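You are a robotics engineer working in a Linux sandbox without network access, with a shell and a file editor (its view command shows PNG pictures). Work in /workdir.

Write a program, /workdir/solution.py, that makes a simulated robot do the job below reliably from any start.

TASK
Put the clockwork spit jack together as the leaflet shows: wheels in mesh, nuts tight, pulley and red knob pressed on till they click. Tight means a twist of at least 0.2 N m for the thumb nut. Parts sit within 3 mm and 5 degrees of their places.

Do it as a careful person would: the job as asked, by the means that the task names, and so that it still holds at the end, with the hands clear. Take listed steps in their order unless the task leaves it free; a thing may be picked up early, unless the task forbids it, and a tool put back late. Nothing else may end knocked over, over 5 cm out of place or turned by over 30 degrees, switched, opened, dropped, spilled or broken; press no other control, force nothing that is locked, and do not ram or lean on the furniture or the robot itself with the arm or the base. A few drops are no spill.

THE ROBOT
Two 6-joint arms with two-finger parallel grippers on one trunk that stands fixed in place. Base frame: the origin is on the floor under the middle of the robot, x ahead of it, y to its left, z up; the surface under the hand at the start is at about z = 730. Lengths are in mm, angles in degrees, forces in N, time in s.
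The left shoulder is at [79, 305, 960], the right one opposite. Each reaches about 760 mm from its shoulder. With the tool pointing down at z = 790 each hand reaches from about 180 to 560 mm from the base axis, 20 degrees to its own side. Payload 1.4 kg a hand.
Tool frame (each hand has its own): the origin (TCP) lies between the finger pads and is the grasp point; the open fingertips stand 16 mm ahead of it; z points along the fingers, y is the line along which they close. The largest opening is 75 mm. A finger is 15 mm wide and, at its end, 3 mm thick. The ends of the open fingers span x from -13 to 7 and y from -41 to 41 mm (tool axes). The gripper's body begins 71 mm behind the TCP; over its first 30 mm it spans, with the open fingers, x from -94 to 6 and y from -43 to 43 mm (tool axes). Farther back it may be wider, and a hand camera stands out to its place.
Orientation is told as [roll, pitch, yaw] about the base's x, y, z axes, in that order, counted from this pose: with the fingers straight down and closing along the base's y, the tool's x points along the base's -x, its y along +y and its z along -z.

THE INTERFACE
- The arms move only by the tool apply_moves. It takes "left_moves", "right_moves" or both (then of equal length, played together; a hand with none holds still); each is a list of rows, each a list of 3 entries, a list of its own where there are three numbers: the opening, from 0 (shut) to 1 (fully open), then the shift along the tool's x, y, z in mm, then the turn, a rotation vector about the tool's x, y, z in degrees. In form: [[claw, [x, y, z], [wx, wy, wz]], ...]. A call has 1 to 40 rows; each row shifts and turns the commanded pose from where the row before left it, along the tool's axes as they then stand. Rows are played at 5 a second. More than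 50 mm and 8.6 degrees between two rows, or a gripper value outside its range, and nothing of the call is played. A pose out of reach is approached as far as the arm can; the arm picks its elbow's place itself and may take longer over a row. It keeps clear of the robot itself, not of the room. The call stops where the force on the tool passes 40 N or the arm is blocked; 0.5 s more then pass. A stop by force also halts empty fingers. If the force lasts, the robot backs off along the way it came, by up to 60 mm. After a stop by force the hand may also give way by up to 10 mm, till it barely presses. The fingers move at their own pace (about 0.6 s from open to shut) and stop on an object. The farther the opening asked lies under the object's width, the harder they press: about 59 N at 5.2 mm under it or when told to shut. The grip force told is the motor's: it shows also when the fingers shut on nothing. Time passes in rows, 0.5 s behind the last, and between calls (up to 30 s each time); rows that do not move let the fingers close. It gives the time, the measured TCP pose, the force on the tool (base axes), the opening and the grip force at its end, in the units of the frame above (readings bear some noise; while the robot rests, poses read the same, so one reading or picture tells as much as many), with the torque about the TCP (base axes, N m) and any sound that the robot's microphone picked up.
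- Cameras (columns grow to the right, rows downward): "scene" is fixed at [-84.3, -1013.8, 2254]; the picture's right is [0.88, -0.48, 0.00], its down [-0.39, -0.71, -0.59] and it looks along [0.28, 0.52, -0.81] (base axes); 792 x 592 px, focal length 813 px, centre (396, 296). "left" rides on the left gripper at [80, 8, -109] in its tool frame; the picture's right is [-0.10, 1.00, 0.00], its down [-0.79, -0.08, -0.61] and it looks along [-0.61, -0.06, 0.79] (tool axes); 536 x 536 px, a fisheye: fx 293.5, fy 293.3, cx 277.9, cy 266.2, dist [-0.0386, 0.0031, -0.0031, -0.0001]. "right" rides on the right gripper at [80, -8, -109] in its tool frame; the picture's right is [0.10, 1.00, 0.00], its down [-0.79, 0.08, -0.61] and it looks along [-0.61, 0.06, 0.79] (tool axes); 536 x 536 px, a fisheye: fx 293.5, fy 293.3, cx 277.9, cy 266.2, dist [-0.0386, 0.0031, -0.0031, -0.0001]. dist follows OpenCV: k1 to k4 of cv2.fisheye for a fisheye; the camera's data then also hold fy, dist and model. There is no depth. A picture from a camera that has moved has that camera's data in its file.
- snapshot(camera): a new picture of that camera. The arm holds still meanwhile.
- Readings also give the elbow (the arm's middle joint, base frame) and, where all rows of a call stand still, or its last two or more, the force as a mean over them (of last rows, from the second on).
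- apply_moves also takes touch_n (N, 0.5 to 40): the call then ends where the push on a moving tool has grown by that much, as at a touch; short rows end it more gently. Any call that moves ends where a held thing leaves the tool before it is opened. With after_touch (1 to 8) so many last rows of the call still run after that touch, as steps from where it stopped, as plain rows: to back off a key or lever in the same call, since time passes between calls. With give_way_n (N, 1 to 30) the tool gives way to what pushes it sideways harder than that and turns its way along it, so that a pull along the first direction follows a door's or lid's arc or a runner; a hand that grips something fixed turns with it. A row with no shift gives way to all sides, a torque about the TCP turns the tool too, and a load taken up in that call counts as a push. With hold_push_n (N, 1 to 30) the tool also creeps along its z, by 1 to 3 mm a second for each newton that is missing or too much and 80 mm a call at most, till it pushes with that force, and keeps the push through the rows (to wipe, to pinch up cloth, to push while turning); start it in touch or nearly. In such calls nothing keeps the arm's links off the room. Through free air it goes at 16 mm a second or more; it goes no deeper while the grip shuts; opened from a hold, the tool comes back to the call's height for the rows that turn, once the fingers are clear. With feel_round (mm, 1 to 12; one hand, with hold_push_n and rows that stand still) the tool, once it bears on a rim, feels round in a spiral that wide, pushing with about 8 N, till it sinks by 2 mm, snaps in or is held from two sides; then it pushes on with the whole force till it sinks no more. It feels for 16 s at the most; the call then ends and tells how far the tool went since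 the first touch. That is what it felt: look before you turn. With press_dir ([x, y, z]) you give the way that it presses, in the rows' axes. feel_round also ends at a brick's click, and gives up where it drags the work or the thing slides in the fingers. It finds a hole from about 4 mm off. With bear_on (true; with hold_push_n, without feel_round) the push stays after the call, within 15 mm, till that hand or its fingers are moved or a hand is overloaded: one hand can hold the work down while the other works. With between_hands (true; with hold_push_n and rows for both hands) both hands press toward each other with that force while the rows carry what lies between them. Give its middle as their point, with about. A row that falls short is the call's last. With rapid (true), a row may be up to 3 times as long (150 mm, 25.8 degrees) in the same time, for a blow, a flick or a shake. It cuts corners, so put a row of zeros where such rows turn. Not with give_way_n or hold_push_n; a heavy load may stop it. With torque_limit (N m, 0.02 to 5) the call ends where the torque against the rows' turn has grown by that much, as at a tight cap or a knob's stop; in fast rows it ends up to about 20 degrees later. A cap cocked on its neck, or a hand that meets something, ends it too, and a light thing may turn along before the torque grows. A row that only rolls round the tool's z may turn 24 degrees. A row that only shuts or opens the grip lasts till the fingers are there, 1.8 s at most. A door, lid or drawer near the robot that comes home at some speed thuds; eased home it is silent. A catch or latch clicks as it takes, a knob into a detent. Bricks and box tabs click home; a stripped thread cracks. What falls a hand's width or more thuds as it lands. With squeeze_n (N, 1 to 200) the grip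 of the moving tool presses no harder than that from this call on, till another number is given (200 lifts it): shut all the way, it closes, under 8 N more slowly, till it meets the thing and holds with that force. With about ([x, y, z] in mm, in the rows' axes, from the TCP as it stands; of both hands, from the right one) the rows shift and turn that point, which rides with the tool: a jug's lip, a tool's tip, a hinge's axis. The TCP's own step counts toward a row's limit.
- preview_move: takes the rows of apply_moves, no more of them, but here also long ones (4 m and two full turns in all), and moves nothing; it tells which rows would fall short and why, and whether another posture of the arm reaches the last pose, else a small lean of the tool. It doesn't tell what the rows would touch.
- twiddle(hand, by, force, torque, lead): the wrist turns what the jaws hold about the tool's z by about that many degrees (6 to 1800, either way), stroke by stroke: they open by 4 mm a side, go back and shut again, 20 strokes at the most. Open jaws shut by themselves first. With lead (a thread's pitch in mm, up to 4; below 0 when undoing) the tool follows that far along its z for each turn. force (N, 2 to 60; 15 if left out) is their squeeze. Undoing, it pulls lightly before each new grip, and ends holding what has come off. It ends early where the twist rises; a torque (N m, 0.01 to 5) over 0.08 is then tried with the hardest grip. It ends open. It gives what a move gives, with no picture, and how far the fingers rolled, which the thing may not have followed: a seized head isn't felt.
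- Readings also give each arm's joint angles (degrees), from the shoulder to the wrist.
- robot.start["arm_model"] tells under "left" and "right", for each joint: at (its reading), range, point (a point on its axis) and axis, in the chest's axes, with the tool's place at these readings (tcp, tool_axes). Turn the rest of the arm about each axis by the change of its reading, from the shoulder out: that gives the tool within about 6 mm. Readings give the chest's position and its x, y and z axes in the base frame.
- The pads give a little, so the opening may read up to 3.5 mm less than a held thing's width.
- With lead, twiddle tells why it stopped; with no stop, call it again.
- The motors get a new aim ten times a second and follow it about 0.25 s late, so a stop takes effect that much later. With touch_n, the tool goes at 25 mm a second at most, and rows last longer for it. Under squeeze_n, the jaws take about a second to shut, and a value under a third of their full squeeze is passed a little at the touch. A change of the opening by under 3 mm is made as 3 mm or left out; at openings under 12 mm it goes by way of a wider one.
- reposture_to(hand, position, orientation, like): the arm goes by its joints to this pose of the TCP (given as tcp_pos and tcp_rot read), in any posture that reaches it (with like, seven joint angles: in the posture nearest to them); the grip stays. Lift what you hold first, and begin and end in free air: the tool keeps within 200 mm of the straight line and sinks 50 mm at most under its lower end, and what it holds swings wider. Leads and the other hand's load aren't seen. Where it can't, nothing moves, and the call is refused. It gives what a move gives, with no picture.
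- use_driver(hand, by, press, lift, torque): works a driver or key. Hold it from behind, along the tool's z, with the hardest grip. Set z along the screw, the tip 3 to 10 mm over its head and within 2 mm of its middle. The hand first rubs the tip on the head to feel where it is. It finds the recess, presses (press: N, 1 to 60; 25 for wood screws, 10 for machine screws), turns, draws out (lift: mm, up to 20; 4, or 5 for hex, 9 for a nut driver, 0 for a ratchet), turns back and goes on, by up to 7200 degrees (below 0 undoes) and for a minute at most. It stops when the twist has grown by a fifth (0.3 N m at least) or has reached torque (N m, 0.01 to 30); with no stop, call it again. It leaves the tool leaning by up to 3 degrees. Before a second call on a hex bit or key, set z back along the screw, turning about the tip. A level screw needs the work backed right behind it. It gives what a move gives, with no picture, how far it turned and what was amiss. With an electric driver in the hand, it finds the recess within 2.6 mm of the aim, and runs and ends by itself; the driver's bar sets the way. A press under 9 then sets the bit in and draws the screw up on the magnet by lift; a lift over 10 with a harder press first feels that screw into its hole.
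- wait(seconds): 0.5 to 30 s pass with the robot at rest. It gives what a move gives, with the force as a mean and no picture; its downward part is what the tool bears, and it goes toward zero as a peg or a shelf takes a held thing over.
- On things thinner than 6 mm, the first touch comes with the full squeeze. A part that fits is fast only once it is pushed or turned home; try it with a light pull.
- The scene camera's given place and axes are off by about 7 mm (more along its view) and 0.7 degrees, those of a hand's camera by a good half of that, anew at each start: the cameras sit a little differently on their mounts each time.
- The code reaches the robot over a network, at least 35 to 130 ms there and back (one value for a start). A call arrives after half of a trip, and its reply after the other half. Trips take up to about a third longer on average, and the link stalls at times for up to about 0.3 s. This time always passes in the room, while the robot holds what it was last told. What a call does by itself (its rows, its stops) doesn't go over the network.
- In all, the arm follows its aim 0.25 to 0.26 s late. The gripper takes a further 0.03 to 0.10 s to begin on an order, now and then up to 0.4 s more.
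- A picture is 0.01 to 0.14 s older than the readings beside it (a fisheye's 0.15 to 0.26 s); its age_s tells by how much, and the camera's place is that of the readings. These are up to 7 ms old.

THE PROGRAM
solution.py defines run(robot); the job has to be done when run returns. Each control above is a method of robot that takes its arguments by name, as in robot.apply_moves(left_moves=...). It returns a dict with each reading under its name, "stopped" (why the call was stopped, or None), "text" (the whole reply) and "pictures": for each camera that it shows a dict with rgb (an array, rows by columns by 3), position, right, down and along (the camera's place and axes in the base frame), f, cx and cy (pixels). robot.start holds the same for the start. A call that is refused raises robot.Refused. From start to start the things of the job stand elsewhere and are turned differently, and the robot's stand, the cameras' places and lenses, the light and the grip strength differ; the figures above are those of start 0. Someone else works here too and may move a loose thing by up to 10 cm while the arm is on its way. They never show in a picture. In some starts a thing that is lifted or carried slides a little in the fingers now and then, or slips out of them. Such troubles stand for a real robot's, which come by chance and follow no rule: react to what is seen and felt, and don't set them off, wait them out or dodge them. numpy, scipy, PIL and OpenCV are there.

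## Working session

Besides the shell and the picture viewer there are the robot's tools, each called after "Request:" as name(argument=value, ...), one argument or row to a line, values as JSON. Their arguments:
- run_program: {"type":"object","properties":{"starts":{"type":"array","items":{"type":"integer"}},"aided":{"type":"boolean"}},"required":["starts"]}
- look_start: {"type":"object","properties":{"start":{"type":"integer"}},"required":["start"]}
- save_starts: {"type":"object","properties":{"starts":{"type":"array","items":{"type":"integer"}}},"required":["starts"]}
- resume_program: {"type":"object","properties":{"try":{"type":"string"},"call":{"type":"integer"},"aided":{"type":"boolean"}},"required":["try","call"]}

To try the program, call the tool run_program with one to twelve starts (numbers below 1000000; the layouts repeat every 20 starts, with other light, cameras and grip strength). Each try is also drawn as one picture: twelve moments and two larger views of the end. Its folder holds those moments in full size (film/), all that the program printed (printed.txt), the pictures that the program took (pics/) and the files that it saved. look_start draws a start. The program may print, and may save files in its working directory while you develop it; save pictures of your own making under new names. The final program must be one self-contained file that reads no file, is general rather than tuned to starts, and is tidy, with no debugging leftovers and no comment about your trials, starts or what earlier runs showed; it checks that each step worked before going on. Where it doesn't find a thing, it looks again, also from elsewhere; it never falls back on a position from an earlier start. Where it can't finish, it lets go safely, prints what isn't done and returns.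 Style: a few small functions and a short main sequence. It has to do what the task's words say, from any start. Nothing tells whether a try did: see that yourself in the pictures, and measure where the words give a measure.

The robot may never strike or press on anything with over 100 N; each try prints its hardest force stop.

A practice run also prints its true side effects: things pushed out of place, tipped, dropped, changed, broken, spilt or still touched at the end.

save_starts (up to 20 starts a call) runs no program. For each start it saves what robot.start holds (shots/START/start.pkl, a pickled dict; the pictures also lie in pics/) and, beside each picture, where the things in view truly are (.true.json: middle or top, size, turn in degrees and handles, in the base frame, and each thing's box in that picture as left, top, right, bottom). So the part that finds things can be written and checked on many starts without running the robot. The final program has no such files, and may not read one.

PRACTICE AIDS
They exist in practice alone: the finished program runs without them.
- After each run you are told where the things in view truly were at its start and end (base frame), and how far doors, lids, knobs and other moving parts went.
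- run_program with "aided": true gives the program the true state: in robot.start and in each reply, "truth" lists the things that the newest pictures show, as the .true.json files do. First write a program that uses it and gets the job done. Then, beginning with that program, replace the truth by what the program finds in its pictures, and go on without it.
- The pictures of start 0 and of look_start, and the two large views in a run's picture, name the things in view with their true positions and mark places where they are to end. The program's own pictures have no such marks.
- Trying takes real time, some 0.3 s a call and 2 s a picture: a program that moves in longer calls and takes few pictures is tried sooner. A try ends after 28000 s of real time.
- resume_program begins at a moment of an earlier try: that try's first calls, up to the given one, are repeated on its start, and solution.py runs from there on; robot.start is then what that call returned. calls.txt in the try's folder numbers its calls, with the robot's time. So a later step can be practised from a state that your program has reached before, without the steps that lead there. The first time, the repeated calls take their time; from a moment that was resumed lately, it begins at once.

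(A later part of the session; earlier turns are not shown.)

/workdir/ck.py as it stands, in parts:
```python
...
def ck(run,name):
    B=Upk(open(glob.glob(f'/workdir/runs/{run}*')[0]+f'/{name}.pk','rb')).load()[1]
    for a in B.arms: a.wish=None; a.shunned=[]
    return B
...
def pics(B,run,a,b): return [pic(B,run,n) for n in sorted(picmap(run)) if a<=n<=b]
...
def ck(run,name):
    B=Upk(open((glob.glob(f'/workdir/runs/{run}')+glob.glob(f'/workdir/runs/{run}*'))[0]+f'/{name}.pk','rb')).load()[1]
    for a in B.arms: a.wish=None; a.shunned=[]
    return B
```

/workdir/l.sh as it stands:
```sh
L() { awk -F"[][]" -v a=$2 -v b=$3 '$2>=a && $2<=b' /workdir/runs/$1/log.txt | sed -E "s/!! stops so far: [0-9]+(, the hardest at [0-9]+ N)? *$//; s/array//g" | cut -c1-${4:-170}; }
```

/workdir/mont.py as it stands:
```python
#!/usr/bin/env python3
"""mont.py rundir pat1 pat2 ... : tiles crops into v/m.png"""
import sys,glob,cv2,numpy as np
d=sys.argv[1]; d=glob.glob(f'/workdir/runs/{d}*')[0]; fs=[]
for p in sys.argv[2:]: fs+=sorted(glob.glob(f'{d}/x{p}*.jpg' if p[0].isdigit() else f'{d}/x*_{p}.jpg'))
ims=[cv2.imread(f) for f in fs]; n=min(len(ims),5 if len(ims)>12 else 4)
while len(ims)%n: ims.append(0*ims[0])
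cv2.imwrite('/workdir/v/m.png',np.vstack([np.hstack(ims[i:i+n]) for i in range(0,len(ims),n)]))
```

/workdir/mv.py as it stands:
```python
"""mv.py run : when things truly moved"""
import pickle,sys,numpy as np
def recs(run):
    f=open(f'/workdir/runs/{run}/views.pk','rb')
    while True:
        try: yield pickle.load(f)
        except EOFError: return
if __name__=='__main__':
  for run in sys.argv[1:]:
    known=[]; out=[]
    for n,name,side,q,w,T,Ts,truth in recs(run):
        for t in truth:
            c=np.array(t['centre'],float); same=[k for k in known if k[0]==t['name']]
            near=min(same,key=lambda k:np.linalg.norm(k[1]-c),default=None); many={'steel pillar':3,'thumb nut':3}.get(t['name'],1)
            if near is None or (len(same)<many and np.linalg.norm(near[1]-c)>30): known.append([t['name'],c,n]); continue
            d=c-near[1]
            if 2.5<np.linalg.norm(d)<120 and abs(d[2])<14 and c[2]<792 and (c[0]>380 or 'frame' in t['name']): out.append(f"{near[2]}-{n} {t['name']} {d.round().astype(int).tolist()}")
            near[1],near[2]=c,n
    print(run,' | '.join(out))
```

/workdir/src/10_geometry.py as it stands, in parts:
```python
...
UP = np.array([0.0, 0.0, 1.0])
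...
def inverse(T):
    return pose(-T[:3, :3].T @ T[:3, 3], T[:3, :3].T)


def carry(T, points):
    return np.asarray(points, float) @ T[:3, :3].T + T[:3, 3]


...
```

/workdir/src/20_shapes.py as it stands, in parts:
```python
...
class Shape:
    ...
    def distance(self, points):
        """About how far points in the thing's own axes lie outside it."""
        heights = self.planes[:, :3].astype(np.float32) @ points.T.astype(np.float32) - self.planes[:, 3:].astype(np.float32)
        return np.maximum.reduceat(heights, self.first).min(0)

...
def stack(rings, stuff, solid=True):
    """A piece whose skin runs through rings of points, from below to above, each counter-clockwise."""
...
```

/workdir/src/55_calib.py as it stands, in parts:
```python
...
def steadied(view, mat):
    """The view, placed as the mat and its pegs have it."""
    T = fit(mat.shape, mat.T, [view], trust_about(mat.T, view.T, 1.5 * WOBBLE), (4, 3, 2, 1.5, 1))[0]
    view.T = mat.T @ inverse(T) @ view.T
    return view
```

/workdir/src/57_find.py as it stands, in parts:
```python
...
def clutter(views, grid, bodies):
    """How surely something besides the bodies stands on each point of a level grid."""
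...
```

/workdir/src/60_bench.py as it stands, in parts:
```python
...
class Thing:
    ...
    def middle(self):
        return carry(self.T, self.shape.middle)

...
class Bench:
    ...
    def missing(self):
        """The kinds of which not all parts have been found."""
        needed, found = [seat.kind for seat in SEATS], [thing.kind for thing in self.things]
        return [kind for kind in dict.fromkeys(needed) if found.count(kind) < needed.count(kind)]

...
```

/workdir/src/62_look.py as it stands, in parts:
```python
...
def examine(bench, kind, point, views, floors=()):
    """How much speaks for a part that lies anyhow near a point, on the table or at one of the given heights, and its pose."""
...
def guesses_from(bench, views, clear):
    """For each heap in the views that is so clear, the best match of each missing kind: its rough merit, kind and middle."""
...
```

```bash
cd /workdir && . ./l.sh; L 040_start4 568 660 190
```

```text
[568] ## jack 0.52 [-0.3 -0.2 -0.3 -0.2  0.  -0.2]
[568] ## height pillar 1 [(0.58, -0.3), (0.34, 4.2), (0.36, 5.2), (0.17, 8.5), (0.09, 11.8)] [ 0.3  0.1 -0.3 -0.1 -0.2  0. ]
[568] ## ===== s7 clock 1336.7 cpu 112 MB 346 01:39
[568] ## plan bridge 0 cost 4.9 8.9 61
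[569] l 0 anchor [312.6, -94.2, 827.3] F [0.6, 0.7, -1.0] M [-0.01, -0.01, 0.0] w 30.1 0.0 
[570] l 40  [303.7, 471.7, 930.8] F [1.7, -0.1, 0.3] M [0.03, -0.03, 0.02] w 30.1 0.0 
[571] l 1  [303.7, 471.7, 930.8] F [2.0, 0.8, 0.6] M [0.01, -0.01, 0.02] w 30.1 0.1 
[572] r 0 anchor [296.8, -472.5, 931.6] F [0.9, -0.8, 0.4] M [-0.03, -0.03, 0.01] w 29.9 0.1 
[573] r 39  [635.3, -438.8, 824.3] F [-0.1, -0.6, 0.7] M [0.05, 0.03, 0.01] w 24.0 0.2 
[574] ## approach bridge right 1250 [-2.  -0.2 -0.8 -0.1 -0.1 -0.2] 9.6 [44.2 -1.8 24.3] [ 0.1  0.5 -0.9]
[575] r 4  [630.6, -444.6, 791.0] F [2.6, -0.1, -0.2] M [0.03, 0.07, -0.02] w 24.0 0.1 
[576] r 2  [631.4, -440.1, 789.6] F [-0.7, -1.1, 0.4] M [-0.01, 0.03, 0.02] w 24.0 0.0 
[577] r 2  [632.0, -439.1, 790.0] F [2.2, -1.1, -0.3] M [0.04, -0.01, 0.0] w 24.0 0.0 
[578] r 2  [634.7, -443.5, 792.6] F [2.9, -0.9, -1.2] M [0.01, 0.01, 0.01] w 24.0 0.1 
[579] r 2  [630.8, -445.3, 793.0] F [-2.9, 1.3, 0.3] M [0.0, -0.03, 0.0] w 24.0 0.0 
[580] r 4  [632.8, -439.9, 776.6] F [0.0, -0.7, 1.8] M [0.01, 0.04, 0.02] w 24.0 0.1 
[580] ## at [0.1 0.2 2.2] [-0.  -0.  -0.   0.  -0.1 -0. ]
[581] r 1 {'squeeze_n': 60} [632.9, -439.4, 776.7] F [0.2, -0.6, 1.3] M [0.16, 0.16, -0.03] w 9.5 55.2 
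[582] r 5  [628.6, -438.4, 788.7] F [2.6, -1.2, -6.3] M [-0.21, -0.03, 0.02] w 9.5 55.0 
[583] ## in hand (787, ([ 0.5, -0. ,  0.1,  0.4,  0. , -0.2])) (790, ([ 0.5, -0. ,  0.1,  0.4,  0. , -0.2])) 
[583] ## next False 9.0 0
[584] r 0 anchor [629.2, -438.8, 791.0] F [3.3, -1.1, -5.2] M [-0.25, 0.01, -0.03] w 9.5 54.9 
[585] r 40  [545.6, -333.6, 796.1] F [0.3, -0.1, -3.6] M [-0.23, 0.04, 0.01] w 9.5 55.3 
[586] r 5  [549.2, -334.0, 780.6] F [0.1, 0.3, -3.1] M [-0.18, 0.03, 0.02] w 9.5 54.9 
[587] ## in hand (757, ([ 0.1, -0. , -0.1, -0. , -0.1, -0. ])) (754, ([ 0.1,  0. , -0.1, -0. , -0.1, -0. ])) 
[588] r 2  [553.0, -336.3, 778.0] F [0.3, 0.4, 0.3] M [-0.09, 0.09, 0.04] w 9.5 55.3 
[589] r 9  [557.2, -333.5, 776.1] F [-3.3, -1.2, 4.6] M [0.26, 0.22, 0.2] w 9.5 54.7 
[589] ## down [ 6.4  0.5 13.4  0.7 -1.8  0.2] [-3.3 -1.2  4.6]
[590] r 1  [557.1, -334.5, 776.8] F [2.4, -0.1, 1.2] M [0.08, 0.11, 0.03] w 9.5 54.7 
[591] r 1  [557.5, -334.4, 777.0] F [-0.3, 0.9, 0.9] M [-0.02, 0.0, -0.01] w 25.3 0.1 
[592] r 6  [556.8, -333.7, 810.1] F [1.4, -0.2, -1.2] M [0.01, -0.07, -0.01] w 25.5 0.1 
[592] ## plan bridge 0 cost 4.8 0.3 1
[593] r 0 anchor [557.0, -334.2, 810.3] F [-0.6, 0.7, -0.8] M [0.02, -0.04, -0.01] w 25.5 0.1 
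[594] r 36  [558.2, -331.8, 812.7] F [0.8, -1.1, 1.5] M [0.0, 0.04, -0.04] w 22.4 0.1 
[595] ## approach bridge right 319 [ 8.6  4.4 -0.5  0.   0.2  0.6] 9.6 [44.7 -1.3 23.9] [-0.   0.2 -1. ]
[595] ## TROUBLE the bridge isn't where it was
[596] r 0 anchor [557.4, -331.3, 811.6] F [-0.1, 0.2, 0.2] M [0.01, 0.01, -0.04] w 22.4 0.1 
[597] r 35  [536.1, -240.0, 801.9] F [1.1, 0.9, 0.6] M [0.03, -0.04, -0.03] w 75.0 0.1 
[599] r 0 anchor [534.8, -240.1, 800.4] F [2.4, 1.1, 0.4] M [0.01, 0.06, -0.03] w 75.0 0.0 
[600] r 40  [509.9, -295.2, 833.7] F [2.1, 0.5, -1.1] M [-0.04, 0.0, 0.01] w 75.0 0.1 
[601] r 16  [550.6, -313.1, 833.1] F [-0.7, -0.5, 1.3] M [0.0, 0.0, 0.02] w 75.0 0.0 
[603] r 0 anchor [550.6, -313.1, 833.0] F [0.0, 0.1, 0.8] M [-0.02, 0.02, 0.01] w 75.0 0.1 
[604] r 34  [568.6, -274.7, 834.4] F [0.9, 0.0, 0.3] M [-0.02, 0.0, -0.04] w 75.0 0.1 
[606] r 0 anchor [567.6, -274.9, 834.1] F [1.9, -0.2, 0.0] M [-0.02, 0.0, -0.04] w 75.0 0.0 
[607] r 14  [551.4, -266.5, 830.9] F [1.4, 0.0, -1.2] M [0.0, 0.0, -0.03] w 75.0 0.1 
[608] ## inspect bridge 492 ((13.265709781533102, 1.2738041827503257), 1)
[608] ## plan bridge 1 cost 2.2 0.4 1
[609] r 0 anchor [550.9, -266.6, 831.0] F [0.0, -0.1, -0.2] M [0.0, -0.01, -0.03] w 75.0 0.0 
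[610] r 5  [561.1, -271.1, 825.9] F [-4.6, -0.4, 0.4] M [0.01, -0.04, -0.03] w 51.0 0.0 
[611] ## approach bridge right 387 [-0.8 -1.2 -0.9  0.   0.   0.3] 37.3 [-20.8   0.2   9.3] [-0.2  0.  -1. ]
[612] r 7  [561.0, -272.9, 777.2] F [-0.6, 0.8, 0.6] M [-0.03, 0.02, -0.03] w 51.0 0.0 
[613] r 4  [560.7, -269.7, 761.7] F [-0.1, -1.5, 0.9] M [-0.03, -0.01, -0.02] w 51.0 0.0 
[613] ## at [0.2 0.8 1.7] [-0.  -0.1  0.2 -0.3 -0.1 -0. ]
[614] r 1 {'squeeze_n': 60} [561.6, -269.2, 761.1] F [-2.0, -0.6, 1.0] M [-0.07, -0.12, -0.03] w 37.6 55.4 
[615] r 4  [557.0, -269.9, 774.9] F [-0.3, 0.3, -4.0] M [0.03, 0.0, 0.03] w 37.6 55.3 
[616] ## in hand (136, ([-0.2,  0.5, -0.3, -1.2, -0.7,  0.3])) (148, ([-2.3, -0.7, 11.2,  0.3, -9.9, -0.9])) 
[616] ## next True 0.4 0
[616] ## next True 0.4 0
[617] r 0 anchor [557.1, -269.7, 775.0] F [1.2, -1.2, -4.1] M [0.01, 0.0, -0.01] w 37.6 54.3 
[618] r 40  [441.8, -60.3, 858.4] F [3.0, 2.3, -4.2] M [0.05, 0.02, 0.04] w 37.6 54.9 
[619] r 24  [310.3, 17.8, 844.0] F [-0.6, 0.1, -3.5] M [0.04, 0.02, 0.04] w 37.6 54.7 
[620] ## in hand (108, ([ 0.8,  0.2, -0.1, -0.8, -0.2,  0.1])) (81, ([ 3.4, -0.1, -1.9, -1. , -1.7,  0.5])) 
[620] ## jack 0.73 [ 0.5  2.7  0.   0.3 -0.2 -0.4]
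[621] r 3  [312.5, 20.4, 835.2] F [1.7, 1.8, -3.8] M [0.02, 0.03, 0.04] w 37.6 54.8 
[622] r 2  [312.3, 21.0, 835.6] F [2.4, 1.5, -4.2] M [0.0, 0.03, -0.01] w 37.4 55.0 
[623] r 2  [311.9, 21.3, 835.5] F [1.7, 2.3, -4.6] M [-0.01, 0.03, -0.05] w 37.4 55.3 
[624] r 4  [311.5, 20.9, 827.6] F [0.5, -2.0, -3.7] M [0.03, 0.0, -0.05] w 37.4 54.8 
[625] r 2  [311.8, 21.2, 824.6] F [0.6, 1.2, -2.7] M [0.12, -0.1, -0.04] w 37.4 54.5 
[625] ## tap [0. 0.] -0.0 [ 0.1 -0.2 -9.1] [ 0.6  1.2 -2.7] 1554.0
[626] r 7  [311.3, 21.6, 817.9] F [-0.2, -0.3, 5.2] M [-0.02, -0.22, 0.06] w 37.4 54.8 
[626] ## slide 0.0 [0. 0.] -4 [-0.4  0.2  9.1] [ 0.3 -0.2 -0.1] [-0.2 -0.3  5.2]
[627] r 4  [311.4, 21.4, 817.7] F [-1.7, -1.7, 3.4] M [0.18, -0.2, 0.16] w 37.4 54.7 
[627] ## slide -1.5 [-1.4  1.4] -2 [-0.3 -0.   9. ] [-0.1 -0.8 -0.3] [-1.7 -1.7  3.4]
[628] r 4  [313.3, 19.6, 816.7] F [-1.1, 2.3, 4.4] M [-0.19, -0.26, -0.28] w 37.4 55.2 
[628] ## slide 1.5 [-0. -4.] -2 [-0.4 -0.5  7.3] [ 0.2 -0.6  0. ] [-1.1  2.3  4.4]
[629] r 6  [313.7, 19.9, 817.0] F [-5.1, -3.7, 3.4] M [0.21, -0.52, 0.42] w 37.4 54.8 
[629] ## slide -3.0 [2.8 2.8] -2 [-0.2  0.1  8.4] [-0.5 -0.  -0.5] [-5.1 -3.7  3.4]
[630] r 6  [310.9, 21.5, 816.8] F [0.8, 0.9, 4.5] M [0.01, -0.19, -0.6] w 37.4 54.8 
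[630] ## slide 3.0 [-4.  0.] -2 [-0.9 -0.1  7.4] [ 0.  -0.7 -0.1] [0.8 0.9 4.5]
[631] r 4  [313.7, 19.4, 816.3] F [-4.0, -0.6, 4.3] M [-0.18, -0.33, -0.12] w 37.4 54.7 
[631] ## slide 0.0 [ 2.8 -2.8] -2 [-0.2 -0.3  7.5] [ 0.1 -0.7 -0.3] [-4.  -0.6  4.3]
[632] r 4  [311.5, 21.5, 816.6] F [-3.0, -4.8, 2.4] M [0.31, -0.38, -0.07] w 37.4 54.7 
[632] ## slide 0.0 [0. 4.] -2 [-0.2  0.   8.1] [-0.6 -0.2 -0.3] [-3.  -4.8  2.4]
[633] r 4  [313.3, 19.9, 816.7] F [-1.1, 1.8, 5.2] M [-0.08, -0.27, 0.15] w 37.4 55.4 
[633] ## slide -1.5 [-2.8 -2.8] -2 [-0.6 -0.2  7.3] [ 0.  -0.6 -0.6] [-1.1  1.8  5.2]
[634] r 4  [313.8, 19.9, 816.9] F [-5.8, -3.1, 2.4] M [0.09, -0.58, -0.28] w 37.4 55.7 
[634] ## slide 1.5 [ 4. -0.] -2 [0.  0.  8.2] [ 0.1 -0.1 -0.3] [-5.8 -3.1  2.4]
[635] r 5  [311.4, 21.2, 816.7] F [-1.1, -2.5, 4.2] M [0.18, -0.21, 0.35] w 37.4 54.7 
[635] ## slide -3.0 [-2.8  2.8] -2 [-0.4 -0.3  8.2] [-0.7 -1.  -0.8] [-1.1 -2.5  4.2]
[636] r 7  [313.6, 19.5, 816.7] F [-1.7, 3.3, 5.9] M [-0.21, -0.29, -0.57] w 37.4 55.0 
[636] ## slide 3.0 [ 0. -4.] -2 [-0.2 -0.6  7.3] [ 0.2 -0.8 -0.2] [-1.7  3.3  5.9]
[637] r 4  [313.9, 19.8, 817.0] F [-4.9, -4.1, 2.0] M [0.19, -0.48, 0.01] w 37.4 55.2 
[637] ## slide 0.0 [2.8 2.8] -2 [ 0.2 -0.1  8.5] [-0.5 -0.3 -0.4] [-4.9 -4.1  2. ]
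[638] r 4  [311.2, 21.5, 816.3] F [-0.4, 0.5, 5.1] M [0.03, -0.31, -0.24] w 37.4 54.9 
[638] ## slide 0.0 [-4.  0.] -2 [-0.7 -0.2  7. ] [-0.4 -0.8 -0.4] [-0.4  0.5  5.1]
[638] ## TROUBLE the bridge doesn't go home
[639] r 5  [311.7, 19.6, 821.5] F [0.2, -0.2, -17.2] M [0.01, -0.14, -0.07] w 37.4 54.6 
[639] ## next False inf 0
[640] r 1  [315.9, 24.7, 854.9] F [0.2, 0.0, -0.2] M [0.04, 0.01, -0.05] w 52.4 0.0 
[641] r 7  [316.3, 24.3, 897.8] F [-0.5, -0.5, -0.8] M [0.0, -0.02, -0.01] w 52.4 0.2 
[642] r 0 anchor [316.3, 24.3, 898.0] F [0.0, 0.3, -0.1] M [0.03, -0.01, 0.0] w 52.4 0.1 
[643] r 36  [296.3, -472.3, 931.1] F [0.7, -1.0, 0.1] M [0.01, -0.01, -0.01] w 52.4 0.0 
[644] l 0 anchor [299.0, 471.8, 930.7] F [0.0, 0.7, -0.4] M [-0.01, -0.01, 0.01] w 30.1 0.1 
[645] l 40  [400.9, 125.5, 885.3] F [-2.5, 0.5, -0.3] M [0.03, -0.02, -0.07] w 74.6 0.1 
[646] l 19  [367.4, 8.3, 836.9] F [0.2, 0.1, 0.9] M [0.02, 0.01, -0.05] w 74.6 0.0 
[648] l 0 anchor [366.1, 9.3, 836.2] F [0.6, 1.0, 0.0] M [0.01, -0.01, -0.02] w 74.6 0.1 
[649] l 39  [329.6, 25.8, 868.8] F [1.1, -0.3, -0.3] M [0.0, 0.04, 0.03] w 74.6 0.0 
[651] l 0 anchor [329.6, 25.7, 868.8] F [0.9, -0.4, -0.5] M [-0.02, 0.03, 0.03] w 74.6 0.2 
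[652] l 24  [276.5, -5.0, 866.9] F [1.1, -1.6, -0.8] M [-0.01, 0.01, -0.03] w 74.6 0.1 
[654] l 0 anchor [276.4, -5.1, 866.9] F [0.8, -0.1, 0.2] M [0.02, 0.02, 0.03] w 74.6 0.2 
[655] l 32  [306.3, -30.3, 843.2] F [-1.5, 1.4, 0.2] M [-0.01, -0.02, -0.03] w 74.6 0.0 
[656] ## review bell 209
[656] ## review thumb nut 99
[657] l 0 anchor [306.4, -30.3, 843.2] F [-2.0, 0.9, 0.0] M [-0.01, -0.05, -0.04] w 74.6 0.1 
[658] l 40  [369.2, 370.6, 920.9] F [2.5, 0.1, 1.6] M [-0.04, 0.03, 0.04] w 74.6 0.0 
[659] l 15  [302.2, 473.6, 930.9] F [1.1, 1.2, 0.4] M [-0.03, 0.02, 0.04] w 74.6 0.0 
[660] r 0 anchor [294.3, -472.7, 931.1] F [0.3, 0.3, -0.5] M [-0.01, -0.05, -0.04] w 52.4 0.0 
```

```bash
cd /workdir && cat src/25_models.py | cut -c1-220; for d in runs/03[124]_* runs/040_*; do awk -v d=${d##*/} '/===== s7/{on=1} /===== s8/{on=0} on && /## (slide|tap|TROUBLE|approach bridge|down)/{ if($3=="slide"){gsub(/[][]/," "); s=s" "$10} else if($3=="tap"){s=s" |tap"} else if($3=="approach"){gsub(/[][]/," "); s=s" {w"$13"}"} else if($3=="down"){s=s" down"} else s=s" T"} END{print d, substr(s,1,260)}' $d/log.txt; done
```

```text
TABLE_TOP, MAT_TOP = 730.0, 742.0
TABLE_HALF = np.array([355, 590])    # how far the table goes from the mat's middle
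PLATE = 13.0    # height of the frame's plate top over its feet
STUDS = [(-88.0, 40.0), (-88.0, -40.0), (90.0, 0.0)]
ARBOR, PINS = (-52.9, 0.0), [(-12.8, 9.0), (18.3, -6.9), (46.9, 5.0)]

FRAME = Shape(rounded(block(-107.1, 107.3, -57.4, 57.2, 7.6, 12.4, BLACK)), block(-25.3, 49.6, -51.8, -38.3, 12.4, 12.7, BRASS),
              *[lathe([2.7, 12.4, 2.7, 84.5, 1.3, 86.2], STEEL, at, sides=12) for at in STUDS],
              *[lathe([3, 12.4, 3, 57.7, 1.6, 60.1], STEEL, at, sides=12) for at in PINS],
              lathe([4, 12.4, 4, 74.5], STEEL, ARBOR, sides=12), block(ARBOR[0] - 3, ARBOR[0] + 3, -3, 3, 74.5, 94.4, STEEL))
PEGS = [(-97.7, -267.1, 6), (-97.7, -208.5, 6), (-97.7, -151, 6), (-29.4, -321.6, 9.5), (-96.7, 159.7, 7), (-96.7, 217.7, 7), (-96.7, 279.9, 13),
        (-96.7, 335.4, 13), (-96.7, 390.5, 13), (-34.5, 418.6, 13), (-29.4, 354.7, 13), (-24.4, 272.2, 13), (-4.4, 180, 13)]
BLOCKS = (40.6, -324.3, 12)    # where the bridge lies on its two blocks
MAT_SHAPE = Shape(rounded(block(-124.2, 124.2, -440, 440, -10, -0.2, MAT)), *[unseen(block(12, 70, y - 6, y + 6, 0, 12, PEG)) for y in (-393, -236)],
                  *[rounded(lathe([2.5, 0, 2.5, height - 1, 1.5, height], PEG, (x, y), sides=8)) for x, y, height in PEGS])
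LEAFLET = Shape(stack([[[x, y, z] for x, y in [(front, -500), (300, -500), (300, 500), (front, 500)]] for front, z in ((160, 0), (250, 300))], MAT))
UNSEEN = Shape(block(250, 700, -700, 700, TABLE_TOP, 840, MAT))    # the room that things may take before they are found
PLATFORM = Shape(block(140, 164, -440, 440, 800, 895, BLACK))    # the front of the robot's own
DECK = PLATE + 56 + 4.9    # height of the bridge's top
PAWL_PIN, BELL_POST = (-80.1, -8.1), (44.5, 0.0)
ON_EDGE = turn([1, 0, 0], 90)


def wheel(inner, root, tip, low, high):
    return [lathe([root, low, root, high], BRASS, sides=28), hole(inner, high), unseen(lathe([tip, low + 1, tip, high - 1], BRASS, solid=False))]


def saw(tip, root, height):
    outline = [radius * turn(UP, 30 * k + lead)[:, 0] for k in range(12) for radius, lead in ((root, -1), (tip, 0))]
    return stack([np.add(outline, z * UP) for z in (0, height)], BLUE, solid=False)


BARREL = Shape(lathe([26.3, 0, 26.3, 18], BLACK, sides=28), lathe([29.4, 18, 29.4, 23.5], BRASS, sides=28), lathe([8, 23.5, 8, 55], STEEL),
               hole(4, 55), unseen(lathe([34, 19, 34, 23], BRASS, solid=False)))
LARGE_WHEEL = Shape(lathe([6.3, 0, 6.3, 27], STEEL), unseen(lathe([10.5, 18, 10.5, 24], STEEL)), *wheel(19, 23.3, 28, 27, 31),
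                    lathe([7.8, 31, 7.8, 55], BRASS), lathe([4.9, 55, 4.9, 69, 3.6, 71], STEEL))
SMALL_WHEEL = Shape(lathe([6.3, 0, 6.3, 34], STEEL), unseen(lathe([10.5, 26, 10.5, 32], STEEL)), *wheel(15, 19.3, 24, 34, 38),
                    lathe([7.8, 38, 7.8, 55], BRASS))
FLY = Shape(lathe([6.2, 0, 6.2, 43], STEEL), unseen(lathe([10.5, 33, 10.5, 40], STEEL)), lathe([6.2, 43, 6.2, 55], BRASS),
            block(6.2, 21.2, -0.9, 0.9, 43, 55, COPPER), block(-21.2, -6.2, -0.9, 0.9, 43, 55, COPPER))
PILLAR = Shape(lathe([7.9, 0, 7.9, 5, 6.3, 7, 6.3, 14, 7.6, 28, 6.3, 42, 6.3, 49, 7.9, 51, 7.9, 56], STEEL), hole(3.3, 56), hole(3.3, 0, facing=-1))
BRIDGE = Shape(block(-102, -72.1, -51.8, 51.8, 0, 4.9, BRASS), block(-72.1, 104.3, -18.4, 18.9, 0, 4.9, BRASS),
               *[hole(3.5, 4.9, at) for at in STUDS], hole(4.5, 4.9, ARBOR), hole(5.9, 4.9, PINS[0]),
               lathe([2.5, 4.9, 2.5, 16.5, 1.3, 18], STEEL, PAWL_PIN, sides=12), lathe([4.8, 4.9, 4.8, 26.2], STEEL, BELL_POST, sides=12),
               lathe([2.9, 26.2, 2.9, 43.5, 1.5, 45.2], STEEL, BELL_POST, sides=12))
NUT = Shape(lathe([7.4, 0, 7.4, 4], BRASS), lathe([12.6, 4, 12.6, 15], BRASS), hole(3, 15), hole(3.8, 0, facing=-1))
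RATCHET = Shape(saw(15.8, 13.2, 9), unseen(lathe([13, 0, 13, 9], BLUE)), hole(3.7, 9, sides=4), hole(3.7, 0, facing=-1, sides=4))
PAWL = Shape(lathe([6, 0, 6, 9], STEEL), slab([(4, -4), (22.3, -1.5), (22.3, 1.5), (4, 4)], 0, 9, STEEL), hole(2.9, 9), hole(2.9, 0, facing=-1))
KEY = Shape(lathe([6.2, 0, 6.2, 20, 4, 24], BLACK), *[ring(9, 2.3, pose([x, 0, 31.2], ON_EDGE), BLACK) for x in (-11.1, 11.1)])
PULLEY = Shape(lathe([15.1, 0, 15.1, 1.2, 10.5, 6.5, 15.1, 11.8, 15.1, 13], BEECH, sides=24), hole(5, 0, facing=-1))
BELL = Shape(lathe([24.7, 0, 24.2, 5, 22.7, 10, 19, 15, 12.5, 18.5, 7.9, 19.6], BRONZE, sides=28), lathe([7.9, 19.6, 7.9, 30.4], BRONZE), hole(3.1, 30.4))
KNOB = Shape(lathe([6.6, 0, 6.6, 12, 4.4, 14.8, 1.8, 15.7], RED), hole(3, 0, facing=-1))

# A finger from root to tip: height along the tool's z, far and near side (x), inner and outer face (y).
FINGER_RINGS = [(-63.7, -75, 8.5, 5.0, 23.6), (-51.2, -54.5, 9.2, 1.8, 21.7), (-12.6, -26, 8.0, 0.4, 6.7), (9, -8, 7.5, 0, 3.3),
                (16, -2.8, 6.8, 0, 2.5)]
PALM = Shape(block(-100, 12, -66, 66, -130, -61, FINGER))
WRIST = Shape(block(-96, 9, -62, 62, -105, -61, FINGER), lathe([45, -260, 45, -105], FINGER, (-44, 0), sides=8),
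              block(0, 70, -20, 20, -150, -115, FINGER), block(62, 106, -28, 28, -140, -95, FINGER))


@cache
def fingers(opening, margin=0.0):
    """Both fingers in the tool's axes, thicker by a margin on all sides."""
    return Shape(*[stack([[[x, side * (opening / 2 + y), z + margin * (z > 0)]
                           for x, y in [(far - margin, inner - margin), (near + margin, inner - margin),
                                        (near + margin, outer + margin), (far - margin, outer + margin)][::side]]
                          for z, far, near, inner, outer in FINGER_RINGS], FINGER) for side in (1, -1)])
031_start0 
031_start1  {w9.6} |tap -0.2 -0.2 0.1 -0.2
031_start13  {w37.3} |tap 5.5 5.6 4.5 0.1
031_start17  {w9.6} |tap 4.5 2.1 0.9 -0.7
031_start6  {w37.3} |tap 4. 4.1 3.4 1.2
031_start9 
032_start0  {w37.3} |tap 15.7 16.7 13.1 11.9 13.3 8.2 4.5 1.4
032_start2  {w37.3} |tap 16.2 16.3 17.1 16.4 16.4 13.7 6.1 5.6 5.2 3.9 4.5 3.9 4.1 4.4 T T T T T T T T T T T T
032_start3  {w37.3} |tap 4.9 5. 4.5 4.7 0.7
032_start4  {w9.6} |tap |tap |tap |tap |tap |tap |tap |tap |tap |tap |tap |tap |tap |tap |tap T T T T T T T T T T T T
032_start5  {w37.3} |tap 0.8 0.9 0.7 1.2
032_start8  {w37.3} |tap |tap |tap |tap |tap |tap |tap |tap |tap 17.7 18.2 18. 18.9 18.4 17.9 18.8 18.1 18.8 17.9 18.2 19.1 18.6 T T T T T T T T T T T T
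034_start10  {w37.3} |tap 4.9 4.8 4.9 5. 4.3 3. 2.2
034_start11 
034_start12  {w37.3} |tap 7.8 4.1 4.3 2.5 2.7 3. 2.
034_start15  {w9.6} down {w9.6} |tap 15.1 14.9 15.4 14.6 14.8 15.1 13.9 12.5 14.9 13.9 13.3 8.7 3.9 1.3
034_start4 
034_start7  {w9.6} down {w9.6} T {w37.3} T {w37.3} T {w9.6} T {w37.3} T {w37.3} T {w9.6} |tap |tap |tap |tap |tap |tap |tap |tap |tap |tap |tap |tap |tap |tap |tap T {w37.3} |tap 0.8 0.6 0.6 0.2
040_start11  {w9.6} down {w9.6} |tap 4.2 3.3 2.3 2.8 2.7
040_start14  {w37.3} |tap 4.3 3.9 3.8 4.2 0.3
040_start16  {w9.6} |tap 15.6 11.6 5. 0.2 -0.
040_start18  {w9.6} |tap 15.4 9. 4. 0. -0.1
040_start4  {w9.6} down {w9.6} T {w37.3} |tap 9.1 9. 7.3 8.4 7.4 7.5 8.1 7.3 8.2 8.2 7.3 8.5 7. T T T T T T T
040_start7  {w9.6} down {w9.6} |tap 4.2 4.1 4.2 -0.2
```

```bash
cd /workdir && python3 mont.py 040_start4 0583 0587 0595 0608 0611 0616 0620
```

```text
(no output)
```

View /workdir/v/m.png

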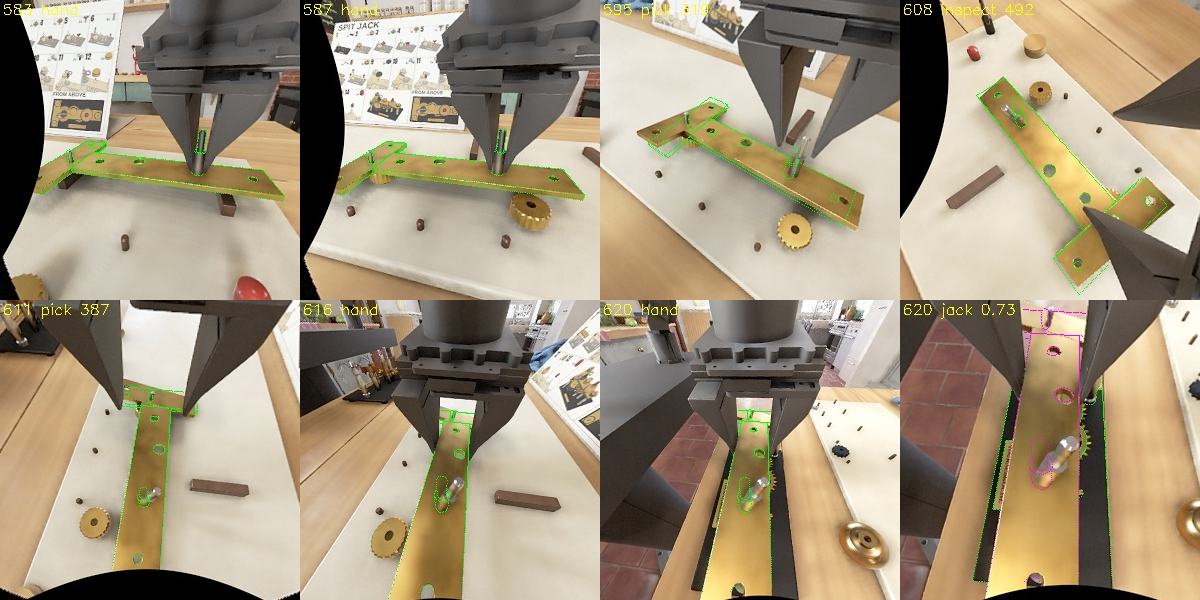

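```bash
cd /workdir && . ./l.sh; L 040_start7 0 1000 150 | grep -E "## (found|review|inspect|TROUBLE|approach thumb|=====|way up)" | grep -v "way up" | cut -c1-140 | awk '!/review/ || $NF<25'; python3 mv.py 040_start7 | head -30
```

```text
[135] ## found bridge 887 [ 613.3 -415.4  776.5] 0
[135] ## found bell 216 [ 467.9 -123.8  756.7] 0
[135] ## found spring barrel 213 [669.6 115.9 769.5] 0
[135] ## found small wheel 107 [648.2 269.5 769.7] 0
[135] ## found large wheel 118 [480.2 189.9 777.6] 0
[135] ## found pillar 155 [570.5 284.4 770. ] 0
[135] ## found pulley 165 [ 520.8 -351.3  748.4] 0
[135] ## found fly 135 [469.8 335.6 770.1] 0
[135] ## found pillar 115 [643.9 208.4 769.6] 0
[135] ## found thumb nut 124 [532.7 -48.3 749.4] 0
[135] ## found pillar 89 [459.7  -2.3 770.2] 0
[135] ## found thumb nut 95 [ 468.3 -225.9  749. ] 0
[135] ## found key 106 [ 536.2 -158.1  763.3] 0
[135] ## found ratchet 86 [519.5 287.6 746.9] 0
[135] ## found pawl 60 [478.  -49.7 746.5] 0
[135] ## found red knob 67 [ 548.4 -271.7  750. ] 0
[135] ## found thumb nut 25 [ 434.6 -279.2  742.8] 91
[135] ## ===== bring_frame clock 350.0 cpu 63 MB 329 01:29
[180] ## ===== s0 clock 495.7 cpu 68 MB 329 01:30
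[214] ## ===== s1 clock 551.9 cpu 69 MB 334 01:31
[242] ## ===== s2 clock 597.3 cpu 70 MB 339 01:31
[271] ## ===== s3 clock 649.0 cpu 71 MB 339 01:32
[294] ## ===== s4 clock 686.2 cpu 73 MB 339 01:32
[317] ## ===== s5 clock 723.6 cpu 74 MB 339 01:33
[345] ## ===== s6 clock 776.7 cpu 76 MB 339 01:33
[378] ## ===== s7 clock 833.8 cpu 77 MB 339 01:34
[426] ## ===== s8 clock 930.4 cpu 83 MB 355 01:36
[430] ## approach thumb nut right 110 [-2.6 -0.1 -0.2  0.   0.   0. ] 25.2 [-1.6  0.  20.4] [ 0.3  0.  -0.9]
[549] ## ===== s9 clock 1251.6 cpu 88 MB 378 01:39
[554] ## approach thumb nut right 0 False 25.2 [-1.3  0.  19.9] [ 0.2  0.  -1. ]
[554] ## TROUBLE the thumb nut isn't where it was
[567] ## inspect thumb nut 0 False
[567] ## TROUBLE the thumb nut isn't where it was
[711] ## inspect thumb nut 36 ((0.37609212885846827, 1.9984845441105057), 89)
[715] ## approach thumb nut right 64 [2.7 1.6 0.5 0.1 0.9 4.8] 25.2 [ 9.7  0.  15.4] [-0.8  0.  -0.6]
[744] ## inspect thumb nut 83 ((3.31733864782068, 15.005709585507965), 0)
[748] ## approach thumb nut right 93 [-2.1 -0.6 -0.1 -0.  -0.  -0. ] 25.2 [-1.3  0.  19.9] [ 0.2  0.  -1. ]
[882] ## ===== s10 clock 2104.5 cpu 121 MB 406 01:47
[998] ## TROUBLE a thumb nut is nowhere to be seen
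040_start7 166-173 jack frame [-6, -2, 12] | 173-180 jack frame [3, -1, -12] | 384-389 brass bridge [-4, -3, 8] | 389-393 brass bridge [-111, -36, -6] | 393-401 brass bridge [14, -4, -8] | 401-409 brass bridge [-1, 0, 5] | 549-554 thumb nut [35, 51, 0]
```

```bash
cd /workdir && . ./l.sh; L 040_start7 549 712 150 | grep "##" | cut -c1-140; cat src/57_find.py | cut -c1-200
```

```text
[549] ## jack 0.65 [ 0.2 -0.9  0.9 -0.1 -0.1 -0.1]
[549] ## height thumb nut 1 [(0.47, -1.2), (0.3, 0.5), (0.15, 5.7), (0.11, 8.6), (0.22, 12.0)] [-0.2 -0.5 -1.2  0.  -0.   0.1]
[549] ## ===== s9 clock 1251.6 cpu 88 MB 378 01:39
[549] ## plan thumb nut 0 cost 1.4 0.8 1
[554] ## approach thumb nut right 0 False 25.2 [-1.3  0.  19.9] [ 0.2  0.  -1. ]
[554] ## TROUBLE the thumb nut isn't where it was
[567] ## inspect thumb nut 0 False
[567] ## TROUBLE the thumb nut isn't where it was
[579] ## review bell 192
[579] ## review pulley 187
[579] ## review key 134
[579] ## review red knob 69
[579] ## review thumb nut 39
[695] ## review bell 168
[695] ## review pulley 197
[695] ## review key 126
[695] ## review ratchet 86
[695] ## review pawl 41
[695] ## review red knob 71
[695] ## review thumb nut 34
[695] ## review bell 168
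[695] ## review pulley 197
[695] ## review key 126
[695] ## review ratchet 86
[695] ## review pawl 41
[695] ## review red knob 71
[695] ## review thumb nut 34
[711] ## way up thumb nut 89 4 [47. 24.]
[711] ## way up thumb nut 89 4 [44. 23.]
[711] ## inspect thumb nut 36 ((0.37609212885846827, 1.9984845441105057), 89)
[711] ## plan thumb nut 89 cost 1.9 8.7 55
# ---------------------------------------------------------------- telling the parts apart

# For each stuff, the mean of its tints against the mat's, and their spread.
TINTS = np.array([[(0.01, 0.66, -0.94, 1.8), (0.04, 0.17, 0.42, 0.7)], [(0.03, 0.04, -0.56, 2.1), (0.03, 0.10, 0.35, 0.6)],
                  [(0.05, 0.06, -1.70, 2.0), (0.08, 0.14, 0.37, 0.7)], [(-0.04, -0.19, -1.5, 1.3), (0.03, 0.06, 0.45, 0.7)],
                  [(0.48, 0.47, -1.28, 2.1), (0.10, 0.15, 0.30, 0.6)], [(0.11, 0.46, -0.99, 2.2), (0.04, 0.14, 0.42, 0.7)],
                  [(0.10, 0.44, -0.49, 1.4), (0.03, 0.06, 0.29, 0.6)], [(0.85, 0.06, -1.11, 2.4), (0.22, 0.09, 0.39, 0.6)],
                  [(0.00, 0.01, -0.10, 0.8), (0.02, 0.04, 0.25, 0.35)], [(0.11, 0.32, -0.42, 0.85), (0.04, 0.05, 0.24, 0.35)]], np.float32)
HALF, SHIFT = 50, 8    # the maps' half width in cells, and how many cells a match may shift
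FACE_AREA = 8.0        # square millimetres of face that count like one millimetre of edge


def white_of(views, mat):
    """The mat's tints in the pictures of one camera."""
    points = carry(mat.T, [[x, y, 0] for x in range(-110, 111, 20) for y in range(-430, 431, 20)])
    tints = np.concatenate([sample(view.tints(), view.project(points)[None])[0][view.sees(points)] for view in views])
    return np.median(tints, 0) * np.float32([1, 1, 1, 0])


@lru_cache(40)
def stuffs_in(view):
    """For every other pixel, how much speaks for each stuff, from -1 to 1; last, how likely it isn't mat or table."""
    tints = (view.tints() - view.arm.white)[::2, ::2]
    odds = np.dstack([1 / np.prod((1 + ((tints - mean) / spread) ** 2 / 5) ** 3 * spread, 2) for mean, spread in TINTS])
    odds /= odds.sum(2, keepdims=True)
    parts = odds[..., :MAT].sum(2)
    odds[..., STEEL] += 0.06 * odds[..., [WOOD, BEECH, BRONZE]].sum(2)    # it may mirror the table
    clues = np.dstack([np.clip(np.log(odds[..., :MAT] + 1e-6) / 2.5 + 1, -1, 1), parts])
    return (100 * clues).astype(np.int8)


def pick_out(image, pixels):
    column, row = np.clip(pixels.round().astype(int), 0, len(image) - 1).transpose(-1, *range(pixels.ndim - 1))
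    return image[row, column]


def clutter(views, grid, bodies):
    """How surely something besides the bodies stands on each point of a level grid."""
    points = grid[:, :, None] + np.outer([-6, 6, 20, 34, 44], UP)
    pixels, votes, voters = np.indices((268, 268)).T.reshape(-1, 2) * 2.0, 0, 0
    for view in views:
        free = view.sees(view.eye + 900 * view.rays(pixels), bodies[1:]).reshape(268, 268).astype(np.uint8)
        column, row = (view.trace(*bodies[0], spacing=1.5)[1] / 2).round().astype(int).T
        free[row, column] = 0
        at = view.project(points) / 2
        weight = pick_out(cv2.erode(free, np.ones((5, 5))), at) * np.clip((400 - np.linalg.norm(points - view.eye, axis=-1)) / 100, 0, 1)
        votes, voters = votes + weight * pick_out(stuffs_in(view)[..., -1], at) / 100, voters + weight
    share = cv2.GaussianBlur(votes, (0, 0), 1.2) / (cv2.GaussianBlur(voters, (0, 0), 1.2) + 0.5)
    return cv2.GaussianBlur(np.maximum(share.max(2), 1.3 * share.mean(2)), (0, 0), 1)


def directions(step):
    """Unit vectors all round, about so many degrees apart."""
    tilts = np.linspace(0, 180, 2 * round(90 / step) + 1)
    return np.array([turn(UP, azimuth) @ turn([0, 1, 0], tilt)[:, 2] for tilt in tilts
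                     for azimuth in np.linspace(0, 360, int(360 / step * np.sin(np.radians(tilt))) + 1, endpoint=False)])


SIGHTS = directions(14)


@cache
def attitudes(kind):
    """The axes that a part may have, closely enough for a first match."""
    step, spins = (8 if kind.shape.radius > 22 else 12), (1 if len(kind.spins) > 2 else 18 // len(kind.spins))
    standing = [turn(UP, yaw) for yaw in range(0, 360 // len(kind.spins), 5 if spins > 1 else 360)]
    ways = [way for way in directions(step)[1:] if kind.weight < 3 and (kind.flip is None or way[2] > -0.1)]
    return np.array(standing + [swing(UP, way) @ turn(UP, 20 * k) for way in ways for k in range(spins)], np.float32)


@cache
def looks(kind):
    """From each of the SIGHTS: points on the part's edges and their directions, points on its faces and their stuffs, and what each counts."""
    shape, found = kind.shape, []
    for way in SIGHTS:
        eye, step = shape.middle + 300 * way, shape.radius / 12
        points, along = shape.outline(np.eye(4), eye, step)
        shown = shape.cast(np.eye(4), eye, unit(points - eye))[0] > np.linalg.norm(points - eye, axis=1) - 0.8
        rays = unit(shape.middle + (np.indices((25, 25, 1)).T.reshape(-1, 3) - [12, 12, 0]) @ swing(UP, way).T * step - eye)
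        depth, stuff = shape.cast(np.eye(4), eye, rays)
        edge, face = (np.flatnonzero(ok)[np.linspace(0, ok.sum() - 1, count).astype(int)] for ok, count in ((shown, 56), (stuff >= 0, 28)))
        found.append((np.vstack([points[edge], eye + rays[face] * depth[face, None]]), along[edge], stuff[face],
                      [shown.sum() * step / 56, (stuff >= 0).sum() * step ** 2 / 28 / FACE_AREA]))
    return [np.array(column, np.float32) for column in zip(*found)]


class Evidence:
    """What speaks in a view for edges in eight directions and for each stuff, on a level plane round a centre."""

    def __init__(self, view, centre, blockers, cell=1.6):
        self.eye, self.centre, self.cell = view.eye.astype(np.float32), centre, cell
        picture, grid = top_view(view, centre[:2] - (HALF + 0.25) * cell, centre[:2] + (HALF - 0.5) * cell, centre[2], cell / 2)
        slopes, grid, angles = slopes_of(picture), grid[::2, ::2] + [cell / 4, cell / 4, 0], np.arange(8) * np.pi / 4
        across = np.maximum(2 * slopes @ np.float32([np.cos(angles), -np.sin(angles)]) - np.linalg.norm(slopes, axis=2, keepdims=True), 0)
        edges = cv2.resize(cv2.GaussianBlur(across / (across + 3.5 ** 2), (0, 0), 0.9), grid.shape[:2], interpolation=cv2.INTER_AREA)
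        edges = 2 * (edges - 0.7 * cv2.GaussianBlur(edges, (0, 0), 2.5)) - 0.2
        free = view.sees((1.2 * grid - 0.2 * view.eye).reshape(-1, 3), blockers).reshape(*grid.shape[:2], 1)
        maps = np.dstack([60 * edges, 0.6 * pick_out(stuffs_in(view), view.project(grid) / 2)[..., :MAT]]) * free
        self.windows = sliding_window_view(maps.transpose(2, 0, 1).astype(np.int8, order="C"), (2 * SHIFT + 1,) * 2, (1, 2))

    def support(self, kind, poses):
        """For each pose and each level shift of it, how many millimetres of edge, or their worth in faces, bear it out."""
        poses = poses.astype(np.float32)
        R, eye, centre = poses[:, :3, :3], self.eye, self.centre
        sights = (np.einsum("nji,nj->ni", R, eye - poses[:, :3, 3]) - kind.shape.middle) @ SIGHTS.T
        points, along, stuff, worth = (column[sights.argmax(1)] for column in looks(kind))
        rays, along = carry_all(poses, points) - eye, along @ R.transpose(0, 2, 1)
        slant = rays[..., :2] / (rays[..., 2:] + 1e-6)
        cells = (eye[:2] + slant * (centre[2] - eye[2]) - centre[:2]) / self.cell + (HALF - SHIFT + 0.5)
        cells = np.clip(cells, 0, 2 * (HALF - SHIFT) - 1).astype(int)
        along = along[..., :2] - slant[:, :along.shape[1]] * along[..., 2:]
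        channel = np.c_[np.round(np.arctan2(along[..., 1], along[..., 0]) * 8 / np.pi) % 8, 8 + stuff].astype(int)
        parts = np.split(self.windows[channel, cells[..., 0], cells[..., 1]], [along.shape[1]], 1)
        return sum(part.sum(1, dtype=np.int16) * (worth[:, k, None, None] / 60) for k, part in enumerate(parts))


def cell_for(kind):
    return max(1.6, kind.shape.radius / 32)


def matches(kind, R, floors, clues):
    """The best few poses of a part that has one of the axes R and rests on one of the floors, with their support by the clues."""
    poses = np.tile(np.eye(4, dtype=np.float32), (len(floors), len(R), 1, 1))
    poses[..., :3, :3], poses[..., :2, 3] = R, clues[0].centre[:2] - (R @ kind.shape.middle)[:, :2]
    poses[..., 2, 3] = np.subtract.outer(floors, (R[:, 2] @ kind.shape.corners.T).min(1))
    poses, scores = poses.reshape(-1, 4, 4), 0
    for k, clue in enumerate(clues):
        scores = scores + np.concatenate([clue.support(kind, part) for part in np.array_split(poses, len(poses) // 300 + 1)])
        best = np.argsort(-scores.max((1, 2)))[:max(30, len(poses) // (4 if k else 1))]
        poses, scores = poses[best], scores[best]
    shifts = np.transpose(np.unravel_index(scores.reshape(len(poses), -1).argmax(1), scores.shape[1:])) - SHIFT
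    poses[:, :2, 3] += shifts * clues[0].cell
    return poses.astype(float), scores.max((1, 2)) / len(clues)


def recognise(kind, R, centre, floors, views, blockers):
    """How much speaks for a part near the centre, and its likeliest pose; R are the axes to begin from."""
    clues, guesses, best = [Evidence(view, centre, blockers, cell_for(kind)) for view in views], [], (0.0, None)
    for T in matches(kind, R, floors, clues)[0]:
        if all((np.array(kind.apart(T, other)) > (3, 20)).any() or upright(T, 1) != upright(other, 1) for other in guesses):
            guesses.append(T)
    for guess in guesses[:5] + [T for T in guesses[5:] if upright(T, 1)][:1]:
        tilt = 0.3 if abs(guess[2, 2]) > 0.9998 else 8 if len(views) > 1 else 2
        T, share, _ = fit(kind.shape, guess, views, np.array([3, 3, 0.7 + tilt / 10, tilt, tilt, 8]), (3, 2, 1.5, 1, 1, 1), blockers)
        borne = np.mean([clue.support(kind, T[None])[0, SHIFT, SHIFT] for clue in clues])
        usual = 1.15 if upright(guess, 1) else 1 if T[2, 2] > -0.3 or kind.flip is not None else 0.9
        best = max(best, (share * borne * usual, kind.nearest(T, guess)), key=lambda b: b[0])
    return best


def best_views(views, point, count=6):
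    """The views that show a point nearest and from the most sides."""
    around = point + 22 * np.vstack([np.eye(3), -np.eye(3)])
    merits = {view: view.sees(around).mean() ** 2 / np.linalg.norm(view.eye - point) ** 2 for view in views}
    chosen = []
    while len(chosen) < count and max(merits.values(), default=0) > 450 ** -2:
        chosen.append(max(merits, key=merits.get))
        merits = {view: merit * min(1, 0.5 + angle_between(view.eye - point, chosen[-1].eye - point) / 60) for view, merit in merits.items() if view not in chosen}
    return chosen
```

```bash
cd /workdir && export OMP_NUM_THREADS=1 OPENBLAS_NUM_THREADS=1 && cat > _s.py <<'EOF'
from ck import *
B=ck('040_start7','s9')
nuts=[t for t in B.loose if t.kind is nut]; print([t.middle for t in nuts])
B.things.remove([t for t in nuts if t.middle[2]>747][0])
V=[steadied(v,B.mat) for v in pics(B,'040_start7',568,579)]
print(len(V),B.missing[0].name)
views=V
grid = carry(B.mat.T, np.stack(np.meshgrid(np.arange(-330, 125, 3), np.arange(-550, 551, 3), [0], indexing="ij"), -1)[:, :, 0])
heaps = clutter(views, grid, [B.mat.body] + [thing.body for thing in B.things])
peaks = (heaps == cv2.dilate(heaps, np.ones((7, 7)))) & (heaps > .3)
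for c,h in zip(grid[peaks],heaps[peaks]): print(c,round(h,2),[ (t.kind.name,t.shape.distance(carry(inverse(t.T), c+13*UP - np.outer([0, 6, 20], UP))).min().round(1)) for t in B.things if np.linalg.norm(t.middle-c)<60])
g=guesses_from(B,V,0.5); print([(round(a),k.name,p) for a,k,p in g])
print(examine(B,nut,np.array([503,-175,750.]),V))
im=np.hstack([v.rgb for v in V[:2]]); h=cv2.resize((np.clip(heaps,0,1)*255).astype(np.uint8),(1072,int(1072*heaps.shape[0]/heaps.shape[1])))
cv2.imwrite('v/m.png',np.vstack([im[...,::-1],np.dstack([h]*3)]))
EOF
python3 _s.py
```

```text
[array([ 468.29, -225.88,  749.02]), array([ 434.56, -279.23,  742.78])]
4 thumb nut
[ 258.61 -242.25  742.01] 0.64 []
[ 283.02 -224.8   742.01] 0.53 []
[ 283.5 -203.8  742. ] 0.53 []
[ 291.34 -122.96  742.  ] 0.57 [('pillar', np.float32(15.5))]
[ 297.06 -135.09  742.  ] 0.56 [('pillar', np.float32(21.0))]
[ 302.79 -147.23  742.  ] 0.54 []
[ 306.33 -123.3   742.  ] 0.57 [('pillar', np.float32(15.5))]
[ 320.58 -156.63  742.  ] 0.52 []
[ 363.52 -115.6   742.  ] 0.6 []
[ 361.95 -316.62  742.01] 0.47 []
[ 362.29 -301.62  742.01] 0.47 []
[ 364.2  -217.64  742.  ] 0.44 []
[ 364.95 -184.65  742.  ] 0.46 []
[ 365.77 -148.66  742.  ] 0.49 []
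[ 363.51 -379.67  742.01] 0.46 []
[373.07 -91.81 742.  ] 0.53 []
[ 392.56 -158.27  742.  ] 0.31 []
[ 440.41 -297.4   742.01] 0.36 [('thumb nut', np.float32(6.8))]
[ 441.16 -264.4   742.01] 0.32 [('thumb nut', np.float32(3.9))]
[ 492.15 -133.53  742.  ] 0.39 [('bell', np.float32(2.1)), ('key', np.float32(27.1))]
[ 500.26 -172.73  742.  ] 0.93 [('key', np.float32(22.2))]
[ 550.83 -323.92  742.01] 0.41 [('pulley', np.float32(14.0)), ('red knob', np.float32(8.2))]
[ 562.96 -450.22  742.01] 0.65 []
[ 575.58 -291.47  742.  ] 0.38 [('red knob', np.float32(7.8))]
[ 586.89 -453.77  742.01] 0.7 []
[ 613.75 -328.35  742.01] 0.75 []
[676.67 -68.71 742.  ] 0.49 []
[ 677.49 -164.76  742.  ] 0.33 []
[ 680.01 -185.82  742.  ] 0.36 []
[ 682.53 -206.88  742.  ] 0.36 []
[689.49 -33.   742.  ] 0.37 []
[ 699.98 -231.29  742.  ] 0.34 []
[ 700.52 -207.29  742.  ] 0.38 []
[ 701.75 -153.31  742.  ] 0.31 []
[(0, 'thumb nut', array([ 245.81, -229.45,  744.73])), (-11, 'thumb nut', array([ 296.3 , -216.6 ,  740.37])), (-3, 'thumb nut', array([ 278.54, -110.16,  742.47])), (-17, 'thumb nut', array([ 284.26, -122.29,  744.69])), (-27, 'thumb nut', array([ 312.39, -134.43,  744.73])), (-3, 'thumb nut', array([ 311.13, -110.5 ,  742.47])), (-33, 'thumb nut', array([ 307.78, -169.43,  744.69])), (-16, 'thumb nut', array([ 575.76, -458.22,  756.29])), (-9, 'thumb nut', array([ 586.89, -460.17,  756.29])), (-12, 'thumb nut', array([ 626.55, -328.35,  755.13]))]
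## way up thumb nut 0 4 [88. 42.]
(np.float64(84.95721652711555), array([[   1.  ,    0.  ,   -0.  ,  503.92],
       [   0.  ,    1.  ,    0.  , -175.17],
       [   0.  ,   -0.  ,    1.  ,  741.67],
       [   0.  ,    0.  ,    0.  ,    1.  ]]))
```

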